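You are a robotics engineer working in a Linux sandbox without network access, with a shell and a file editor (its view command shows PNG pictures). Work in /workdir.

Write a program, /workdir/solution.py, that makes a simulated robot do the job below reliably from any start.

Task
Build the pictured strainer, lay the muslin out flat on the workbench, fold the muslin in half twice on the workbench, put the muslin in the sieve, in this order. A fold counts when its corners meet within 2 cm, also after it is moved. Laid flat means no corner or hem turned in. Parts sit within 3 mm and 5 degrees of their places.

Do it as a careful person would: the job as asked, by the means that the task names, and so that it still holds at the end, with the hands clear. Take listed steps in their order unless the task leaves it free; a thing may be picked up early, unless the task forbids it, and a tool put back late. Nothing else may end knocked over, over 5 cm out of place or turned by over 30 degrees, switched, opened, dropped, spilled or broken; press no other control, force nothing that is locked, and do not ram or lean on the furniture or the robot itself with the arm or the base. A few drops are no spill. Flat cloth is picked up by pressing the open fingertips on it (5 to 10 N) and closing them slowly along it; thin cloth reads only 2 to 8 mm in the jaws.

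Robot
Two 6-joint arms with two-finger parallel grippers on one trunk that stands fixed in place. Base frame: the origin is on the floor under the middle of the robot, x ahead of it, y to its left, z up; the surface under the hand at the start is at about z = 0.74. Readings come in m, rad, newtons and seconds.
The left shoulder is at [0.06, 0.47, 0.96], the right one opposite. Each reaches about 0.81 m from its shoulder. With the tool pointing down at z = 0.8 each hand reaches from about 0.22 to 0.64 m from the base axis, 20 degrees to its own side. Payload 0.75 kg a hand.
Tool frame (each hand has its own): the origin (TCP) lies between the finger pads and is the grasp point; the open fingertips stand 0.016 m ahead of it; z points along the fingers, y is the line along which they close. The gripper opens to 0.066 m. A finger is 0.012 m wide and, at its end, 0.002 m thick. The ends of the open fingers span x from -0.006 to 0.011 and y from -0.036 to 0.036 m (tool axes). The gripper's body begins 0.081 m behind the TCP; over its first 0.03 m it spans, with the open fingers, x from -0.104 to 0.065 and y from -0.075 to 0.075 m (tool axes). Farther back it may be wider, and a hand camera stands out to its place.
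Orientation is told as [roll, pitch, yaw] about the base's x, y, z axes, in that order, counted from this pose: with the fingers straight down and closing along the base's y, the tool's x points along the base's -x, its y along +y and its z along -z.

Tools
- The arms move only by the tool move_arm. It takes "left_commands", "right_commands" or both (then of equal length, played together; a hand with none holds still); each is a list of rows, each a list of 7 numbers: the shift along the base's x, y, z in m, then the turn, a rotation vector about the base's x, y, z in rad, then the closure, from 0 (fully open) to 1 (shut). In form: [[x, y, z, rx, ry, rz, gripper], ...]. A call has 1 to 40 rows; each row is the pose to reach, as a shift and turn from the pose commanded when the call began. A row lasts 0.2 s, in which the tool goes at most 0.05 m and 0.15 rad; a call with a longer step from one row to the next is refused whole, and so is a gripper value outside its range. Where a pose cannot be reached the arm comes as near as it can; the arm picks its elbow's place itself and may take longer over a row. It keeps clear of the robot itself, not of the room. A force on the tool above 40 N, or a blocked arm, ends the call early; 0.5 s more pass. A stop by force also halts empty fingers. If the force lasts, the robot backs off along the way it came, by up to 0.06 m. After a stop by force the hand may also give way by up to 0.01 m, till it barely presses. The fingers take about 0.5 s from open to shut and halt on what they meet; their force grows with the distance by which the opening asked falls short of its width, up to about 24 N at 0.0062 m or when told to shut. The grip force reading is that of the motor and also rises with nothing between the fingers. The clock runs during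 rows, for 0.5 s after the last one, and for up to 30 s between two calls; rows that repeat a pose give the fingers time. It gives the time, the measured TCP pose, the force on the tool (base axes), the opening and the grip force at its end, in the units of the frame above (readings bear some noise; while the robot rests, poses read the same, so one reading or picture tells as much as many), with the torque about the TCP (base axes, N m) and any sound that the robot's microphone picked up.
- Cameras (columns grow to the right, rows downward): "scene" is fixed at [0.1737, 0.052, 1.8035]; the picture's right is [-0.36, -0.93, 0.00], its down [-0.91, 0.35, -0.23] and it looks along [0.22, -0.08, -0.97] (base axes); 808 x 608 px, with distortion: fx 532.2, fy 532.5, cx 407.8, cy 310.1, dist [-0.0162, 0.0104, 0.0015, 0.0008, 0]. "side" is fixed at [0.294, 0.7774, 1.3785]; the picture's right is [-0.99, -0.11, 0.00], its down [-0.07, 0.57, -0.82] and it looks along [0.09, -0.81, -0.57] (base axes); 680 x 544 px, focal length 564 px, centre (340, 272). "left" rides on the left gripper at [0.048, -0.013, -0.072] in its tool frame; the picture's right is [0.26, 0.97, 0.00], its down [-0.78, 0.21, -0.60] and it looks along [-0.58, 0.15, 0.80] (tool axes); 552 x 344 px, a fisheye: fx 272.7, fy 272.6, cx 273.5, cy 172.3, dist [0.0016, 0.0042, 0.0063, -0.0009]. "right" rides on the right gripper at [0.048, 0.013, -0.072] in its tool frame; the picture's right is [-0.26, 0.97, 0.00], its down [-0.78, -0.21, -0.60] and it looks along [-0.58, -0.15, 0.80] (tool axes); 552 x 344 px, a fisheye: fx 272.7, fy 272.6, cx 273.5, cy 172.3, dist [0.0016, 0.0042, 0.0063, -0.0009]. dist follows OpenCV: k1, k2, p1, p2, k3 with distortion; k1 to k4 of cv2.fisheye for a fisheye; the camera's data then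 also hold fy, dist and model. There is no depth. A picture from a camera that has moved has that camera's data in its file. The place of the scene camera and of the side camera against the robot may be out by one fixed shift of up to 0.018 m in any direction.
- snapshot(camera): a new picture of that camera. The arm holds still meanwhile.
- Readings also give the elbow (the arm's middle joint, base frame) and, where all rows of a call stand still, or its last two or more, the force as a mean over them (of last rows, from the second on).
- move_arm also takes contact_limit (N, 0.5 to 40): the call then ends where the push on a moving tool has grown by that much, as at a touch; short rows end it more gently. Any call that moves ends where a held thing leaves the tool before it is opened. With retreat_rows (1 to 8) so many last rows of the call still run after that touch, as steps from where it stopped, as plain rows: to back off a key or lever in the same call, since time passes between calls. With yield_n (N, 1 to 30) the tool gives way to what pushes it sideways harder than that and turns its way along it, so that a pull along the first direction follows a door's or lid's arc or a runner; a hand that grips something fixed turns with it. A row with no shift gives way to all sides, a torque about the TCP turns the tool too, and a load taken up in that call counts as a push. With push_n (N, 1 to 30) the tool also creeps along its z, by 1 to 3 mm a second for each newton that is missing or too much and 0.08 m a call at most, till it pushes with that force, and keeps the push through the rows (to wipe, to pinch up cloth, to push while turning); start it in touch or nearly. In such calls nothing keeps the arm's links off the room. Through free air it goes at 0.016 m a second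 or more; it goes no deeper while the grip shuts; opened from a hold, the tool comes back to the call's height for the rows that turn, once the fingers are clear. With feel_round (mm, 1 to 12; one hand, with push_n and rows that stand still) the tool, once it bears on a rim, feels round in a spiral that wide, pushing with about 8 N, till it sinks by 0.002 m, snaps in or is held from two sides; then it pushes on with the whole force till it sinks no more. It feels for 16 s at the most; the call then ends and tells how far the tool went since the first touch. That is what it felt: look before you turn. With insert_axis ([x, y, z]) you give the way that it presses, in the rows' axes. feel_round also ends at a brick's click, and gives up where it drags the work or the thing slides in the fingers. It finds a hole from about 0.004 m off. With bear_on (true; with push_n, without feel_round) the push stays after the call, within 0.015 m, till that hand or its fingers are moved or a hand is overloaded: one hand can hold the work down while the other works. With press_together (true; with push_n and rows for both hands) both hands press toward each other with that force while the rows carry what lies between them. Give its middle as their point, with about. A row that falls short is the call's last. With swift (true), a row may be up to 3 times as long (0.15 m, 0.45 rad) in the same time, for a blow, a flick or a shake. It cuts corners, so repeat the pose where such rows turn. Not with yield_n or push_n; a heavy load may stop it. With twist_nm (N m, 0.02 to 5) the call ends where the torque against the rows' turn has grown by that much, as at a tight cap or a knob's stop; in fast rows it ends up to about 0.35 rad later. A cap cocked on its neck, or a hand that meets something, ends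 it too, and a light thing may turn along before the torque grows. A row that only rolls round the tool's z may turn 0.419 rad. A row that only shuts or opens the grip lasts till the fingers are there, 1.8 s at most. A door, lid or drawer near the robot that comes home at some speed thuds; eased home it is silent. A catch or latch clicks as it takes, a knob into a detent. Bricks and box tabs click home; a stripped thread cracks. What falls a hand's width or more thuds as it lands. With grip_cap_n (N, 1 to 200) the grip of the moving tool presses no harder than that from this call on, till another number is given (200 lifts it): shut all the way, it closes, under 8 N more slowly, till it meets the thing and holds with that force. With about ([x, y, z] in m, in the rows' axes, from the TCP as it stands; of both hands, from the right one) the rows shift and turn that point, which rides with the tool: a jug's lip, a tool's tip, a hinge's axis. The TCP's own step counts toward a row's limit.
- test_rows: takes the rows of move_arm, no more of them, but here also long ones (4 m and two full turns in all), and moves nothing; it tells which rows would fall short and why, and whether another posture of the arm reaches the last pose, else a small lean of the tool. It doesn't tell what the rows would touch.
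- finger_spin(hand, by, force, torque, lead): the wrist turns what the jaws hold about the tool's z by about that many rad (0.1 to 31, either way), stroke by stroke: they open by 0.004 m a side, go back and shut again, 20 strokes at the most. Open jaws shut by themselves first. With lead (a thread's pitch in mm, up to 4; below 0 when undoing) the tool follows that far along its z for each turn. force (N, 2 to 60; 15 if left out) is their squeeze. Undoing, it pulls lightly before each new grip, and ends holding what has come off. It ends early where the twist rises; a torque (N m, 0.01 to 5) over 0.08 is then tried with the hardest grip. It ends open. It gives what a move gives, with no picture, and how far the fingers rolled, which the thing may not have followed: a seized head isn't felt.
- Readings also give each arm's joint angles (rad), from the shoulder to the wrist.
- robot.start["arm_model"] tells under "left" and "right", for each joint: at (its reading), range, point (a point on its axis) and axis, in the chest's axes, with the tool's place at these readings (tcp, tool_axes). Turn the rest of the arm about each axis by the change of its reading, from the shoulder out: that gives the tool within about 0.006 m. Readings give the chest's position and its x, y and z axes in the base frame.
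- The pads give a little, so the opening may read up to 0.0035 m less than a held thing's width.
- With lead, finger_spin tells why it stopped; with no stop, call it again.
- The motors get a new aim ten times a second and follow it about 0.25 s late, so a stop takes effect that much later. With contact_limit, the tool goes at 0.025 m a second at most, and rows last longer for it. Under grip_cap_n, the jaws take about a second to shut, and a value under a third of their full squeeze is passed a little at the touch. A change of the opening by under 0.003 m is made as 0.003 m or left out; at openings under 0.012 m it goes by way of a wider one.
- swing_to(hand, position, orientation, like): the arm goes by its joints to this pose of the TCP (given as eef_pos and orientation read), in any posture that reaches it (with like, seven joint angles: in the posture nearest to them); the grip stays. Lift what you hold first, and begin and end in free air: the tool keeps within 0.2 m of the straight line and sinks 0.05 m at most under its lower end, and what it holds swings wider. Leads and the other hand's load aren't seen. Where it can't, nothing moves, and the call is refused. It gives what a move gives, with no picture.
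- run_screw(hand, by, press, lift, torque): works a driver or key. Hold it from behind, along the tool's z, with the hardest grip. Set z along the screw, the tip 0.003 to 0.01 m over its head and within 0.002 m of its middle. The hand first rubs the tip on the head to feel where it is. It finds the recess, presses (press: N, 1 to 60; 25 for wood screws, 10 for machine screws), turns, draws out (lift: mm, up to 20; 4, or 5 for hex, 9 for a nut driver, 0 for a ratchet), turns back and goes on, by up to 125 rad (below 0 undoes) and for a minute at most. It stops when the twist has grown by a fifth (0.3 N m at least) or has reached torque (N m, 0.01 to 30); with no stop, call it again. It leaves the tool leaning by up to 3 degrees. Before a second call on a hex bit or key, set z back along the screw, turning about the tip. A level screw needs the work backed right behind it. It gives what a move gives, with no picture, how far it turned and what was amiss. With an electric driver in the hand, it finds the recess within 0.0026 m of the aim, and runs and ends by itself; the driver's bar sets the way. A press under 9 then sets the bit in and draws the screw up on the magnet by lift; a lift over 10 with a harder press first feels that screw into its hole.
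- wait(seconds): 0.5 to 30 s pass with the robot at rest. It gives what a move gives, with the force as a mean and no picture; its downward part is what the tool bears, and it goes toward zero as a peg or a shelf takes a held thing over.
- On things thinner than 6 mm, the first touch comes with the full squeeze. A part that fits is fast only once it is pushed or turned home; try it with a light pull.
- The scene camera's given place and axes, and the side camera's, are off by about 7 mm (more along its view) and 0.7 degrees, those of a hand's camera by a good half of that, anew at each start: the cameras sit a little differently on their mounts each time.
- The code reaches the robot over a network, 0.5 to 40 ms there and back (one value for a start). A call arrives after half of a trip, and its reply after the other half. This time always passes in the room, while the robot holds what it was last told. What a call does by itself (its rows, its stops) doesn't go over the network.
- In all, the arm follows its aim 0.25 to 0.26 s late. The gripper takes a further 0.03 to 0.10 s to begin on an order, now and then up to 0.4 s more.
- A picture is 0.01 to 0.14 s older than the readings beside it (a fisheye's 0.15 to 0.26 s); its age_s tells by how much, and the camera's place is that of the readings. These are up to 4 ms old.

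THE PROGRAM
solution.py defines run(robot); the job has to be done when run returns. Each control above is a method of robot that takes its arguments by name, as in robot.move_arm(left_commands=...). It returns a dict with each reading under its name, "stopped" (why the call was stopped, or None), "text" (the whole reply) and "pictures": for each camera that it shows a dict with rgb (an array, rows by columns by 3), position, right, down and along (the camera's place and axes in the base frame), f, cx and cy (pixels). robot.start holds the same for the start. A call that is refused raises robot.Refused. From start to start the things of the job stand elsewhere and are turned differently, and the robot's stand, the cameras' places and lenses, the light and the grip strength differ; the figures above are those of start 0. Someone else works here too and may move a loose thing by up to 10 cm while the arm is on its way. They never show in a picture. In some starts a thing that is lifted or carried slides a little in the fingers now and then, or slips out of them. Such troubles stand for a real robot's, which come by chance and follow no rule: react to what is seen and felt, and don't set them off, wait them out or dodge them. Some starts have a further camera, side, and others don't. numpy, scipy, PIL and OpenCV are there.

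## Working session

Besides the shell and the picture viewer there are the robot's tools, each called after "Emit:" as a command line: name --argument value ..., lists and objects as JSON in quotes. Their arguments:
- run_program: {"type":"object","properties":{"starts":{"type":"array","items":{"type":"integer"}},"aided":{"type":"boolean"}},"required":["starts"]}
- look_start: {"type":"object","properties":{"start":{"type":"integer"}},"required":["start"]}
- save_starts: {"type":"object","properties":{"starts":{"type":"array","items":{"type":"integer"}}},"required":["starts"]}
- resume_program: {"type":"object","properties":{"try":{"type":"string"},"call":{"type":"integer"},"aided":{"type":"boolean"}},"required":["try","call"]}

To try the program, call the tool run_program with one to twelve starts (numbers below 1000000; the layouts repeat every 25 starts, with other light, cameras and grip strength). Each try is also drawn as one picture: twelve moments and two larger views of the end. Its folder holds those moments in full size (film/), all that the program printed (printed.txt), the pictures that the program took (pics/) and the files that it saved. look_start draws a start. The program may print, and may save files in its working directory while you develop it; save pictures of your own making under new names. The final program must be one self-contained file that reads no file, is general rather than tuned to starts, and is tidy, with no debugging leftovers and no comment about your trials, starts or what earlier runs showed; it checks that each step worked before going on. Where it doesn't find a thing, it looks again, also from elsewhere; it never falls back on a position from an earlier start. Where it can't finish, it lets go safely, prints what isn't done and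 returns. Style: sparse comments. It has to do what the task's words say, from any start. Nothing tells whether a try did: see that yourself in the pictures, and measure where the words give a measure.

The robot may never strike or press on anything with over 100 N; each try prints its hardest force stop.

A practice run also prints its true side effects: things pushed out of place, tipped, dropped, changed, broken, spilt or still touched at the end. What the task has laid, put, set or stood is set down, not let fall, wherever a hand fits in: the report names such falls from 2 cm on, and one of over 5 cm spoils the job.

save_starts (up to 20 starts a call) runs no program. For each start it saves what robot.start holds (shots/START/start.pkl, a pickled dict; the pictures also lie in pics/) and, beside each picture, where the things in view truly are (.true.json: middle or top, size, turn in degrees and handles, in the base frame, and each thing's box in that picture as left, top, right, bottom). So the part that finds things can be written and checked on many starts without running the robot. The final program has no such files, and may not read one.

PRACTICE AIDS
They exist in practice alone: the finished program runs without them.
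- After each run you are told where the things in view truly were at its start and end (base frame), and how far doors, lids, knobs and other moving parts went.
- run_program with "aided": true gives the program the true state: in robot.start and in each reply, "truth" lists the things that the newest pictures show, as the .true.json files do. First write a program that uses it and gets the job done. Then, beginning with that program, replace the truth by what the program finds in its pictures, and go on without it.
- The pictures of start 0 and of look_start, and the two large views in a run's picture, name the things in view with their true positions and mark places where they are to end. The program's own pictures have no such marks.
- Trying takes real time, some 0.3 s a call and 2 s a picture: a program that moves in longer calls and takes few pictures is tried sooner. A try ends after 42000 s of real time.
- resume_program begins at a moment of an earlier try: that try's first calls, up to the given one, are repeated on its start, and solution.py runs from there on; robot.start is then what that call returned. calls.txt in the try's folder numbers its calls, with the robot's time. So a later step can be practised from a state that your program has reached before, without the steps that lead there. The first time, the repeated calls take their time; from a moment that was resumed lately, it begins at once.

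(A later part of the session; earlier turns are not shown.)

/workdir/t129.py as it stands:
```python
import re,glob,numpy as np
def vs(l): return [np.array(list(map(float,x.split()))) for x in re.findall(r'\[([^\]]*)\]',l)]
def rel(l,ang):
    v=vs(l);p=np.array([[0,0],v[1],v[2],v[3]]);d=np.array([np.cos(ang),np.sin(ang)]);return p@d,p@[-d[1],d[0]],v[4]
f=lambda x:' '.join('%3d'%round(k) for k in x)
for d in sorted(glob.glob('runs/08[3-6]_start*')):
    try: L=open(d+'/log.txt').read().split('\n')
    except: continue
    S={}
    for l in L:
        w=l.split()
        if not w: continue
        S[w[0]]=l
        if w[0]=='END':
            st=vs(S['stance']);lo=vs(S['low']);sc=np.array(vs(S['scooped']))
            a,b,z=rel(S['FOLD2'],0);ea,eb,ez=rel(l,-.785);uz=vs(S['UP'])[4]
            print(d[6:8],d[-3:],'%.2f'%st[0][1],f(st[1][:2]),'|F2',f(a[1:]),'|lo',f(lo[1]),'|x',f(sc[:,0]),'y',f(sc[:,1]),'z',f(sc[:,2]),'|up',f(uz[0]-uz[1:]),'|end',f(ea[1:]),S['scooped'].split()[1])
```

Emit:
run_program --starts '[212,213,214,216,217,219,220,221,222,223,201,202]' --aided true

```text
start 212: the program ran to its end; ended at 892 s after 593 calls; force stops 4, the hardest at 57 N; side effects: none; picture: runs/089_start212/film.png
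truly, at the start (base frame, m): bamboo leg middle [0.353, 0.161, 0.81], turned 86.0 degrees; bamboo leg middle [0.348, 0.101, 0.81], turned 86.0 degrees; bamboo leg middle [0.344, 0.041, 0.81], turned 86.0 degrees; bamboo leg middle [0.339, -0.019, 0.81], turned 86.0 degrees; sieve middle [0.515, 0.276, 0.772], turned -7.0 degrees; muslin middle [0.388, -0.272, 0.76], its own corners [[0.469, -0.305, 0.743], [0.452, -0.231, 0.741], [0.343, -0.184, 0.741], [0.37, -0.362, 0.741]], 23% lying open; workbench top [0.589, -0.273, 0.74], turned 86.0 degrees; sieve top [0.515, 0.276, 0.772], turned 173.0 degrees; parts board middle [0.475, 0.121, 0.75], turned -94.0 degrees; drip stand middle [0.501, -0.001, 0.771], turned -94.0 degrees
truly, at the end (base frame, m): bamboo leg middle [0.651, 0.138, 0.816], turned 140.0 degrees; bamboo leg middle [0.475, 0.15, 0.816], turned 90.0 degrees; bamboo leg middle [0.463, -0.025, 0.816], turned 72.0 degrees; bamboo leg middle [0.639, -0.038, 0.816], turned 62.0 degrees; sieve middle [0.557, 0.056, 0.883], turned -4.0 degrees; muslin middle [0.348, -0.251, 0.755], its own corners [[0.304, -0.15, 0.769], [0.394, -0.296, 0.748], [0.388, -0.276, 0.741], [0.434, -0.275, 0.751]], 25% lying open; workbench top [0.589, -0.273, 0.74], turned 86.0 degrees; sieve top [0.557, 0.056, 0.883], turned 86.0 degrees; basket middle [0.342, -0.626, 0.765], turned -94.0 degrees; folded yellow t-shirt middle [0.518, 0.57, 0.769], turned -93.0 degrees
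truly, parts that move: yellow key slides from 0 (shut) to 2 (open) mm: -0 at the start, -0 to -0 on the way, -0 at the end

start 213: the program ran to its end; ended at 947 s after 645 calls; force stops 0; side effects: none; picture: runs/089_start213/film.png
truly, at the start (base frame, m): bamboo leg middle [0.296, 0.266, 0.81], turned 97.0 degrees; bamboo leg middle [0.303, 0.206, 0.81], turned 97.0 degrees; bamboo leg middle [0.31, 0.147, 0.81], turned 97.0 degrees; bamboo leg middle [0.317, 0.087, 0.81], turned 97.0 degrees; sieve middle [0.535, 0.38, 0.772], turned 8.0 degrees; muslin middle [0.517, -0.193, 0.76], its own corners [[0.613, -0.18, 0.748], [0.549, -0.131, 0.741], [0.449, -0.156, 0.741], [0.525, -0.291, 0.741]], 21% lying open; workbench top [0.611, -0.116, 0.74], turned 97.0 degrees; sieve top [0.535, 0.38, 0.772], turned -172.0 degrees; drip stand middle [0.472, 0.135, 0.771], turned -83.0 degrees; parts board middle [0.424, 0.25, 0.75], turned -83.0 degrees
truly, at the end (base frame, m): bamboo leg middle [0.569, 0.062, 0.816], turned 158.0 degrees; bamboo leg middle [0.545, 0.236, 0.816], turned 94.0 degrees; bamboo leg middle [0.37, 0.212, 0.816], turned 105.0 degrees; bamboo leg middle [0.395, 0.038, 0.816], turned 89.0 degrees; sieve middle [0.47, 0.136, 0.883], turned 8.0 degrees; muslin middle [0.391, -0.183, 0.742], its own corners [[0.328, -0.051, 0.749], [0.351, -0.306, 0.742], [0.337, -0.32, 0.748], [0.32, -0.058, 0.746]], 49% lying open; workbench top [0.611, -0.116, 0.74], turned 97.0 degrees; sieve top [0.47, 0.136, 0.883], turned 98.0 degrees; folded yellow t-shirt middle [0.381, 0.699, 0.769], turned -82.0 degrees; folded yellow t-shirt middle [0.398, 0.707, 0.749], turned -85.0 degrees; basket middle [0.435, -0.508, 0.765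], turned -83.0 degrees
truly, parts that move: yellow key slides from 0 (shut) to 2 (open) mm: -0 at the start, -0 to -0 on the way, -0 at the end

start 214: the program ran to its end; ended at 534 s after 387 calls; force stops 0; side effects: none; picture: runs/089_start214/film.png
truly, at the start (base frame, m): bamboo leg middle [0.344, 0.343, 0.81], turned 90.0 degrees; bamboo leg middle [0.344, 0.283, 0.81], turned 90.0 degrees; bamboo leg middle [0.345, 0.223, 0.81], turned 90.0 degrees; bamboo leg middle [0.345, 0.163, 0.81], turned 90.0 degrees; sieve middle [0.554, 0.442, 0.772], turned 98.0 degrees; muslin middle [0.503, -0.109, 0.758], its own corners [[0.584, -0.113, 0.741], [0.537, -0.061, 0.741], [0.456, -0.097, 0.741], [0.51, -0.166, 0.741]], 20% lying open; workbench top [0.616, -0.069, 0.74], turned 90.0 degrees; sieve top [0.554, 0.442, 0.772], turned -82.0 degrees; drip stand middle [0.505, 0.195, 0.771], turned -90.0 degrees; parts board middle [0.469, 0.314, 0.75], turned -90.0 degrees; basket middle [0.4, -0.441, 0.765], turned -90.0 degrees
truly, at the end (base frame, m): bamboo leg middle [0.591, 0.112, 0.816], turned 138.0 degrees; bamboo leg middle [0.414, 0.287, 0.816], turned 103.0 degrees; bamboo leg middle [0.415, 0.111, 0.816], turned 91.0 degrees; sieve middle [0.503, 0.2, 0.883], turned 90.0 degrees; muslin middle [0.514, 0.199, 0.889], its own corners [[0.442, 0.243, 0.904], [0.449, 0.234, 0.895], [0.434, 0.247, 0.888], [0.431, 0.25, 0.885]], 25% lying open; workbench top [0.616, -0.069, 0.74], turned 90.0 degrees; sieve top [0.503, 0.2, 0.883], turned 90.0 degrees; basket middle [0.4, -0.441, 0.765], turned -90.0 degrees; parts board middle [0.469, 0.315, 0.75], turned -90.0 degrees; steel platter middle [0.575, -0.44, 0.752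], turned -90.0 degrees; drip stand middle [0.503, 0.199, 0.771], turned -90.0 degrees; small balance middle [0.514, -0.655, 0.772], turned -90.0 degrees; yellow key middle [0.436, -0.706, 0.773], slid to -0.0 (shut 0.0, open 0.002)
truly, parts that move: yellow key slides from 0 (shut) to 2 (open) mm: -0 at the start, -0 to -0 on the way, -0 at the end

start 216: the program ran to its end; ended at 866 s after 587 calls; force stops 0; side effects: none; picture: runs/089_start216/film.png
truly, at the start (base frame, m): bamboo leg middle [0.328, 0.351, 0.81], turned 93.0 degrees; bamboo leg middle [0.33, 0.291, 0.81], turned 93.0 degrees; bamboo leg middle [0.333, 0.231, 0.81], turned 93.0 degrees; bamboo leg middle [0.336, 0.171, 0.81], turned 93.0 degrees; sieve middle [0.512, 0.465, 0.772], turned -10.0 degrees; muslin middle [0.499, -0.123, 0.759], its own corners [[0.584, -0.092, 0.748], [0.516, -0.046, 0.741], [0.424, -0.097, 0.773], [0.525, -0.211, 0.74]], 21% lying open; workbench top [0.615, -0.052, 0.74], turned 93.0 degrees; sieve top [0.512, 0.465, 0.772], turned 170.0 degrees; drip stand middle [0.494, 0.208, 0.771], turned -87.0 degrees; parts board middle [0.454, 0.326, 0.75], turned -87.0 degrees; leaflet middle [0.778, 0.183, 0.873], turned -90.0 degrees; basket middle [0.412, -0.431, 0.765], turned -87.0 degrees
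truly, at the end (base frame, m): bamboo leg middle [0.404, 0.293, 0.816], turned 99.0 degrees; bamboo leg middle [0.411, 0.117, 0.816], turned 86.0 degrees; bamboo leg middle [0.58, 0.3, 0.816], turned 123.0 degrees; sieve middle [0.496, 0.207, 0.883], turned 2.0 degrees; muslin middle [0.492, 0.214, 0.886], its own corners [[0.426, 0.272, 0.896], [0.424, 0.275, 0.884], [0.422, 0.273, 0.887], [0.423, 0.272, 0.891]], 26% lying open; workbench top [0.615, -0.052, 0.74], turned 93.0 degrees; sieve top [0.496, 0.207, 0.883], turned 92.0 degrees; basket middle [0.412, -0.431, 0.765], turned -87.0 degrees; parts board middle [0.454, 0.326, 0.75], turned -88.0 degrees; steel platter middle [0.587, -0.424, 0.752], turned -87.0 degrees; drip stand middle [0.495, 0.208, 0.771], turned -88.0 degrees; small balance middle [0.533, -0.641, 0.772], turned -87.0 degrees; yellow key middle [0.458, -0.695, 0.773], slid to -0.0 (shut 0.0, open 0.002)
truly, parts that move: yellow key slides from 0 (shut) to 2 (open) mm: -0 at the start, -0 to -0 on the way, -0 at the end

start 217: the program ran to its end; ended at 483 s after 356 calls; force stops 0; side effects: none; picture: runs/089_start217/film.png
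truly, at the start (base frame, m): bamboo leg middle [0.315, 0.262, 0.81], turned 96.0 degrees; bamboo leg middle [0.322, 0.202, 0.81], turned 96.0 degrees; bamboo leg middle [0.328, 0.142, 0.81], turned 96.0 degrees; bamboo leg middle [0.335, 0.083, 0.81], turned 96.0 degrees; sieve middle [0.464, 0.369, 0.772], turned -84.0 degrees; muslin middle [0.534, -0.186, 0.759], its own corners [[0.626, -0.159, 0.745], [0.562, -0.109, 0.741], [0.444, -0.139, 0.742], [0.547, -0.252, 0.741]], 24% lying open; workbench top [0.629, -0.12, 0.74], turned 96.0 degrees; sieve top [0.464, 0.369, 0.772], turned 96.0 degrees; parts board middle [0.442, 0.246, 0.75], turned -84.0 degrees; drip stand middle [0.491, 0.131, 0.771], turned -84.0 degrees
truly, at the end (base frame, m): bamboo leg middle [0.582, 0.057, 0.816], turned 153.0 degrees; bamboo leg middle [0.386, 0.211, 0.816], turned 104.0 degrees; bamboo leg middle [0.407, 0.036, 0.816], turned 86.0 degrees; sieve middle [0.485, 0.134, 0.883], turned -83.0 degrees; muslin middle [0.485, 0.124, 0.888], its own corners [[0.419, 0.187, 0.884], [0.425, 0.187, 0.89], [0.421, 0.185, 0.886], [0.411, 0.182, 0.887]], 27% lying open; workbench top [0.629, -0.12, 0.74], turned 96.0 degrees; sieve top [0.485, 0.134, 0.883], turned 97.0 degrees; basket middle [0.453, -0.513, 0.765], turned -84.0 degrees; parts board middle [0.442, 0.246, 0.75], turned -84.0 degrees; steel platter middle [0.627, -0.493, 0.752], turned -84.0 degrees; drip stand middle [0.484, 0.134, 0.771], turned -83.0 degrees; small balance middle [0.588, -0.714, 0.772], turned -84.0 degrees; yellow key middle [0.516, -0.772, 0.773], slid to -0.0 (shut 0.0, open 0.002)
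truly, parts that move: yellow key slides from 0 (shut) to 2 (open) mm: -0 at the start, -0 to -0 on the way, -0 at the end

start 219: the program ran to its end; ended at 980 s after 659 calls; force stops 0; side effects: none; picture: runs/089_start219/film.png
truly, at the start (base frame, m): bamboo leg middle [0.32, 0.198, 0.81], turned 91.0 degrees; bamboo leg middle [0.322, 0.138, 0.81], turned 91.0 degrees; bamboo leg middle [0.323, 0.078, 0.81], turned 91.0 degrees; bamboo leg middle [0.325, 0.018, 0.81], turned 91.0 degrees; sieve middle [0.454, 0.321, 0.772], turned 2.0 degrees; muslin middle [0.422, -0.214, 0.755], its own corners [[0.539, -0.203, 0.743], [0.473, -0.141, 0.741], [0.364, -0.128, 0.744], [0.36, -0.345, 0.742]], 37% lying open; workbench top [0.6, -0.21, 0.74], turned 91.0 degrees; sieve top [0.454, 0.321, 0.772], turned -178.0 degrees; drip stand middle [0.484, 0.052, 0.771], turned -89.0 degrees; parts board middle [0.446, 0.171, 0.75], turned -89.0 degrees
truly, at the end (base frame, m): bamboo leg middle [0.44, 0.195, 0.816], turned 98.0 degrees; bamboo leg middle [0.446, 0.019, 0.816], turned 81.0 degrees; bamboo leg middle [0.622, 0.025, 0.816], turned 69.0 degrees; sieve middle [0.532, 0.11, 0.883], turned 2.0 degrees; muslin middle [0.446, -0.438, 0.75], its own corners [[0.458, -0.451, 0.742], [0.543, -0.457, 0.768], [0.336, -0.46, 0.759], [0.521, -0.464, 0.759]], 26% lying open; workbench top [0.6, -0.21, 0.74], turned 91.0 degrees; sieve top [0.532, 0.11, 0.883], turned 92.0 degrees; basket middle [0.39, -0.586, 0.765], turned -89.0 degrees; folded yellow t-shirt middle [0.443, 0.622, 0.769], turned -87.0 degrees; folded yellow t-shirt middle [0.46, 0.628, 0.749], turned -90.0 degrees
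truly, parts that move: yellow key slides from 0 (shut) to 2 (open) mm: -0 at the start, -0 to -0 on the way, -0 at the end

start 220: the program ran to its end; ended at 498 s after 387 calls; force stops 1, the hardest at 46 N; side effects: none; picture: runs/089_start220/film.png
truly, at the start (base frame, m): bamboo leg middle [0.342, 0.341, 0.81], turned 88.0 degrees; bamboo leg middle [0.34, 0.281, 0.81], turned 88.0 degrees; bamboo leg middle [0.337, 0.221, 0.81], turned 88.0 degrees; bamboo leg middle [0.335, 0.161, 0.81], turned 88.0 degrees; sieve middle [0.52, 0.44, 0.772], turned -18.0 degrees; muslin middle [0.433, -0.11, 0.761], its own corners [[0.531, -0.112, 0.741], [0.467, -0.068, 0.741], [0.349, -0.044, 0.741], [0.49, -0.167, 0.743]], 24% lying open; workbench top [0.594, -0.085, 0.74], turned 88.0 degrees; sieve top [0.52, 0.44, 0.772], turned 162.0 degrees; drip stand middle [0.496, 0.184, 0.771], turned -92.0 degrees; parts board middle [0.466, 0.306, 0.75], turned -92.0 degrees; basket middle [0.36, -0.445, 0.765], turned -92.0 degrees; steel platter middle [0.535, -0.453, 0.752], turned -92.0 degrees
truly, at the end (base frame, m): bamboo leg middle [0.576, 0.098, 0.816], turned 131.0 degrees; bamboo leg middle [0.408, 0.281, 0.816], turned 102.0 degrees; bamboo leg middle [0.4, 0.105, 0.816], turned 88.0 degrees; sieve middle [0.493, 0.189, 0.883], turned -2.0 degrees; muslin middle [0.489, 0.186, 0.887], its own corners [[0.437, 0.257, 0.884], [0.434, 0.251, 0.889], [0.43, 0.256, 0.889], [0.425, 0.256, 0.888]], 26% lying open; workbench top [0.594, -0.085, 0.74], turned 88.0 degrees; sieve top [0.493, 0.189, 0.883], turned 88.0 degrees; basket middle [0.36, -0.445, 0.765], turned -92.0 degrees; parts board middle [0.465, 0.306, 0.75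], turned -93.0 degrees; steel platter middle [0.535, -0.453, 0.752], turned -92.0 degrees; drip stand middle [0.492, 0.189, 0.771], turned -92.0 degrees; small balance middle [0.463, -0.665, 0.772], turned -92.0 degrees; yellow key middle [0.383, -0.712, 0.773], slid to -0.0 (shut 0.0, open 0.002)
truly, parts that move: yellow key slides from 0 (shut) to 2 (open) mm: -0 at the start, -0 to -0 on the way, -0 at the end

start 221: the program ran to its end; ended at 506 s after 476 calls; force stops 0; side effects: none; picture: runs/089_start221/film.png
truly, at the start (base frame, m): bamboo leg middle [0.302, 0.255, 0.81], turned 93.0 degrees; bamboo leg middle [0.305, 0.195, 0.81], turned 93.0 degrees; bamboo leg middle [0.308, 0.135, 0.81], turned 93.0 degrees; bamboo leg middle [0.311, 0.075, 0.81], turned 93.0 degrees; sieve middle [0.5, 0.386, 0.772], turned 174.0 degrees; muslin middle [0.452, -0.169, 0.762], its own corners [[0.538, -0.221, 0.745], [0.503, -0.106, 0.741], [0.405, -0.084, 0.743], [0.436, -0.254, 0.741]], 22% lying open; workbench top [0.591, -0.147, 0.74], turned 93.0 degrees; sieve top [0.5, 0.386, 0.772], turned -6.0 degrees; drip stand middle [0.469, 0.113, 0.771], turned -87.0 degrees; parts board middle [0.428, 0.231, 0.75], turned -87.0 degrees
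truly, at the end (base frame, m): bamboo leg middle [0.554, 0.031, 0.816], turned 161.0 degrees; bamboo leg middle [0.37, 0.198, 0.816], turned 100.0 degrees; bamboo leg middle [0.378, 0.022, 0.816], turned 83.0 degrees; bamboo leg middle [0.545, 0.207, 0.816], turned 109.0 degrees; sieve middle [0.462, 0.115, 0.883], turned -177.0 degrees; muslin middle [0.467, 0.119, 0.886], its own corners [[0.398, 0.187, 0.884], [0.408, 0.176, 0.889], [0.398, 0.175, 0.891], [0.397, 0.186, 0.886]], 27% lying open; workbench top [0.591, -0.147, 0.74], turned 93.0 degrees; sieve top [0.462, 0.115, 0.883], turned 93.0 degrees; basket middle [0.39, -0.527, 0.765], turned -87.0 degrees; parts board middle [0.429, 0.231, 0.75], turned -87.0 degrees; steel platter middle [0.565, -0.518, 0.752], turned -87.0 degrees; drip stand middle [0.462, 0.114, 0.771], turned -87.0 degrees; small balance middle [0.513, -0.736, 0.772], turned -87.0 degrees; yellow key middle [0.437, -0.79, 0.773], slid to -0.0 (shut 0.0, open 0.002)
truly, parts that move: yellow key slides from 0 (shut) to 2 (open) mm: -0 at the start, -0 to -0 on the way, -0 at the end

start 222: the program ran to its end; ended at 940 s after 637 calls; force stops 7, the hardest at 54 N; side effects: none; picture: runs/089_start222/film.png
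truly, at the start (base frame, m): bamboo leg middle [0.358, 0.191, 0.81], turned 84.0 degrees; bamboo leg middle [0.352, 0.132, 0.81], turned 84.0 degrees; bamboo leg middle [0.346, 0.072, 0.81], turned 84.0 degrees; bamboo leg middle [0.341, 0.012, 0.81], turned 84.0 degrees; sieve middle [0.584, 0.283, 0.772], turned 8.0 degrees; muslin middle [0.471, -0.278, 0.754], its own corners [[0.582, -0.273, 0.742], [0.529, -0.184, 0.741], [0.399, -0.197, 0.742], [0.41, -0.406, 0.741]], 36% lying open; workbench top [0.585, -0.248, 0.74], turned 84.0 degrees; sieve top [0.584, 0.283, 0.772], turned -172.0 degrees; drip stand middle [0.503, 0.027, 0.771], turned -96.0 degrees; parts board middle [0.48, 0.149, 0.75], turned -96.0 degrees; basket middle [0.331, -0.595, 0.765], turned -96.0 degrees
truly, at the end (base frame, m): bamboo leg middle [0.655, 0.151, 0.816], turned 137.0 degrees; bamboo leg middle [0.48, 0.173, 0.816], turned 88.0 degrees; bamboo leg middle [0.458, -0.002, 0.816], turned 71.0 degrees; bamboo leg middle [0.633, -0.024, 0.816], turned 60.0 degrees; sieve middle [0.557, 0.074, 0.883], turned -7.0 degrees; muslin middle [0.373, -0.232, 0.742], its own corners [[0.502, -0.092, 0.741], [0.513, -0.358, 0.744], [0.245, -0.368, 0.755], [0.261, -0.134, 0.741]], 94% lying open; workbench top [0.585, -0.248, 0.74], turned 84.0 degrees; sieve top [0.557, 0.074, 0.883], turned 83.0 degrees; basket middle [0.331, -0.595, 0.765], turned -96.0 degrees; steel platter middle [0.506, -0.612, 0.752], turned -96.0 degrees
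truly, parts that move: yellow key slides from 0 (shut) to 2 (open) mm: -0 at the start, -0 to -0 on the way, -0 at the end

start 223: the program ran to its end; ended at 498 s after 341 calls; force stops 0; side effects: none; picture: runs/089_start223/film.png
truly, at the start (base frame, m): bamboo leg middle [0.321, 0.281, 0.81], turned 97.0 degrees; bamboo leg middle [0.328, 0.222, 0.81], turned 97.0 degrees; bamboo leg middle [0.335, 0.162, 0.81], turned 97.0 degrees; bamboo leg middle [0.342, 0.102, 0.81], turned 97.0 degrees; sieve middle [0.47, 0.389, 0.772], turned -83.0 degrees; muslin middle [0.503, -0.126, 0.76], its own corners [[0.583, -0.156, 0.741], [0.558, -0.115, 0.741], [0.44, -0.078, 0.743], [0.501, -0.203, 0.741]], 23% lying open; workbench top [0.636, -0.1, 0.74], turned 97.0 degrees; sieve top [0.47, 0.389, 0.772], turned 97.0 degrees; drip stand middle [0.497, 0.151, 0.771], turned -83.0 degrees; parts board middle [0.449, 0.266, 0.75], turned -83.0 degrees
truly, at the end (base frame, m): bamboo leg middle [0.594, 0.076, 0.816], turned 152.0 degrees; bamboo leg middle [0.571, 0.251, 0.816], turned 105.0 degrees; bamboo leg middle [0.397, 0.228, 0.816], turned 106.0 degrees; bamboo leg middle [0.42, 0.053, 0.816], turned 87.0 degrees; sieve middle [0.496, 0.151, 0.883], turned -82.0 degrees; muslin middle [0.494, 0.153, 0.89], its own corners [[0.424, 0.213, 0.884], [0.428, 0.204, 0.895], [0.425, 0.207, 0.889], [0.419, 0.21, 0.889]], 25% lying open; workbench top [0.636, -0.1, 0.74], turned 97.0 degrees; sieve top [0.496, 0.151, 0.883], turned 98.0 degrees; basket middle [0.46, -0.493, 0.765], turned -83.0 degrees; parts board middle [0.448, 0.266, 0.75], turned -83.0 degrees; steel platter middle [0.634, -0.473, 0.752], turned -83.0 degrees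; drip stand middle [0.495, 0.152, 0.771], turned -82.0 degrees; small balance middle [0.596, -0.694, 0.772], turned -83.0 degrees; yellow key middle [0.524, -0.752, 0.773], slid to -0.0 (shut 0.0, open 0.002)
truly, parts that move: yellow key slides from 0 (shut) to 2 (open) mm: -0 at the start, -0 to -0 on the way, -0 at the end

start 201: the program ran to its end; ended at 957 s after 628 calls; force stops 3, the hardest at 53 N; side effects: none; picture: runs/089_start201/film.png
truly, at the start (base frame, m): bamboo leg middle [0.395, 0.148, 0.81], turned 85.0 degrees; bamboo leg middle [0.391, 0.088, 0.81], turned 85.0 degrees; bamboo leg middle [0.386, 0.028, 0.81], turned 85.0 degrees; bamboo leg middle [0.381, -0.032, 0.81], turned 85.0 degrees; sieve middle [0.58, 0.251, 0.772], turned -92.0 degrees; muslin middle [0.426, -0.311, 0.761], its own corners [[0.517, -0.313, 0.748], [0.454, -0.26, 0.741], [0.347, -0.268, 0.742], [0.426, -0.421, 0.747]], 22% lying open; workbench top [0.63, -0.288, 0.74], turned 85.0 degrees; sieve top [0.58, 0.251, 0.772], turned 88.0 degrees; parts board middle [0.518, 0.108, 0.75], turned -95.0 degrees; drip stand middle [0.543, -0.015, 0.771], turned -95.0 degrees; basket middle [0.382, -0.639, 0.765], turned -95.0 degrees
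truly, at the end (base frame, m): bamboo leg middle [0.691, 0.123, 0.816], turned 139.0 degrees; bamboo leg middle [0.515, 0.133, 0.816], turned 93.0 degrees; bamboo leg middle [0.505, -0.043, 0.816], turned 73.0 degrees; bamboo leg middle [0.681, -0.053, 0.816], turned 64.0 degrees; sieve middle [0.597, 0.039, 0.883], turned -93.0 degrees; muslin middle [0.398, -0.286, 0.744], its own corners [[0.31, -0.268, 0.741], [0.318, -0.278, 0.742], [0.318, -0.29, 0.767], [0.308, -0.273, 0.741]], 27% lying open; workbench top [0.63, -0.288, 0.74], turned 85.0 degrees; sieve top [0.597, 0.039, 0.883], turned 87.0 degrees; basket middle [0.382, -0.639, 0.765], turned -95.0 degrees
truly, parts that move: yellow key slides from 0 (shut) to 2 (open) mm: -0 at the start, -0 to -0 on the way, -0 at the end

start 202: the program ran to its end; ended at 804 s after 528 calls; force stops 1, the hardest at 40 N; side effects: none; picture: runs/089_start202/film.png
truly, at the start (base frame, m): bamboo leg middle [0.392, 0.387, 0.81], turned 87.0 degrees; bamboo leg middle [0.389, 0.327, 0.81], turned 87.0 degrees; bamboo leg middle [0.385, 0.267, 0.81], turned 87.0 degrees; bamboo leg middle [0.382, 0.207, 0.81], turned 87.0 degrees; sieve middle [0.557, 0.467, 0.772], turned -93.0 degrees; muslin middle [0.46, -0.065, 0.761], its own corners [[0.55, -0.058, 0.748], [0.495, -0.015, 0.741], [0.384, -0.01, 0.741], [0.458, -0.168, 0.741]], 22% lying open; workbench top [0.637, -0.043, 0.74], turned 87.0 degrees; sieve top [0.557, 0.467, 0.772], turned 87.0 degrees; parts board middle [0.515, 0.35, 0.75], turned -93.0 degrees; drip stand middle [0.543, 0.228, 0.771], turned -93.0 degrees; basket middle [0.397, -0.4, 0.765], turned -93.0 degrees
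truly, at the end (base frame, m): bamboo leg middle [0.619, 0.134, 0.816], turned 125.0 degrees; bamboo leg middle [0.633, 0.31, 0.816], turned 104.0 degrees; bamboo leg middle [0.444, 0.148, 0.816], turned 114.0 degrees; bamboo leg middle [0.458, 0.323, 0.816], turned 59.0 degrees; sieve middle [0.538, 0.229, 0.883], turned -94.0 degrees; muslin middle [0.544, 0.234, 0.887], its own corners [[0.475, 0.288, 0.893], [0.488, 0.287, 0.887], [0.473, 0.294, 0.884], [0.469, 0.281, 0.89]], 27% lying open; workbench top [0.637, -0.043, 0.74], turned 87.0 degrees; sieve top [0.538, 0.229, 0.883], turned 86.0 degrees; basket middle [0.397, -0.4, 0.765], turned -93.0 degrees; parts board middle [0.515, 0.35, 0.75], turned -93.0 degrees; steel platter middle [0.572, -0.41, 0.752], turned -93.0 degrees; drip stand middle [0.538, 0.229, 0.771], turned -94.0 degrees; small balance middle [0.496, -0.621, 0.772], turned -93.0 degrees; yellow key middle [0.416, -0.666, 0.773], slid to -0.0 (shut 0.0, open 0.002)
truly, parts that move: yellow key slides from 0 (shut) to 2 (open) mm: -0 at the start, -0 to -0 on the way, -0 at the end
```

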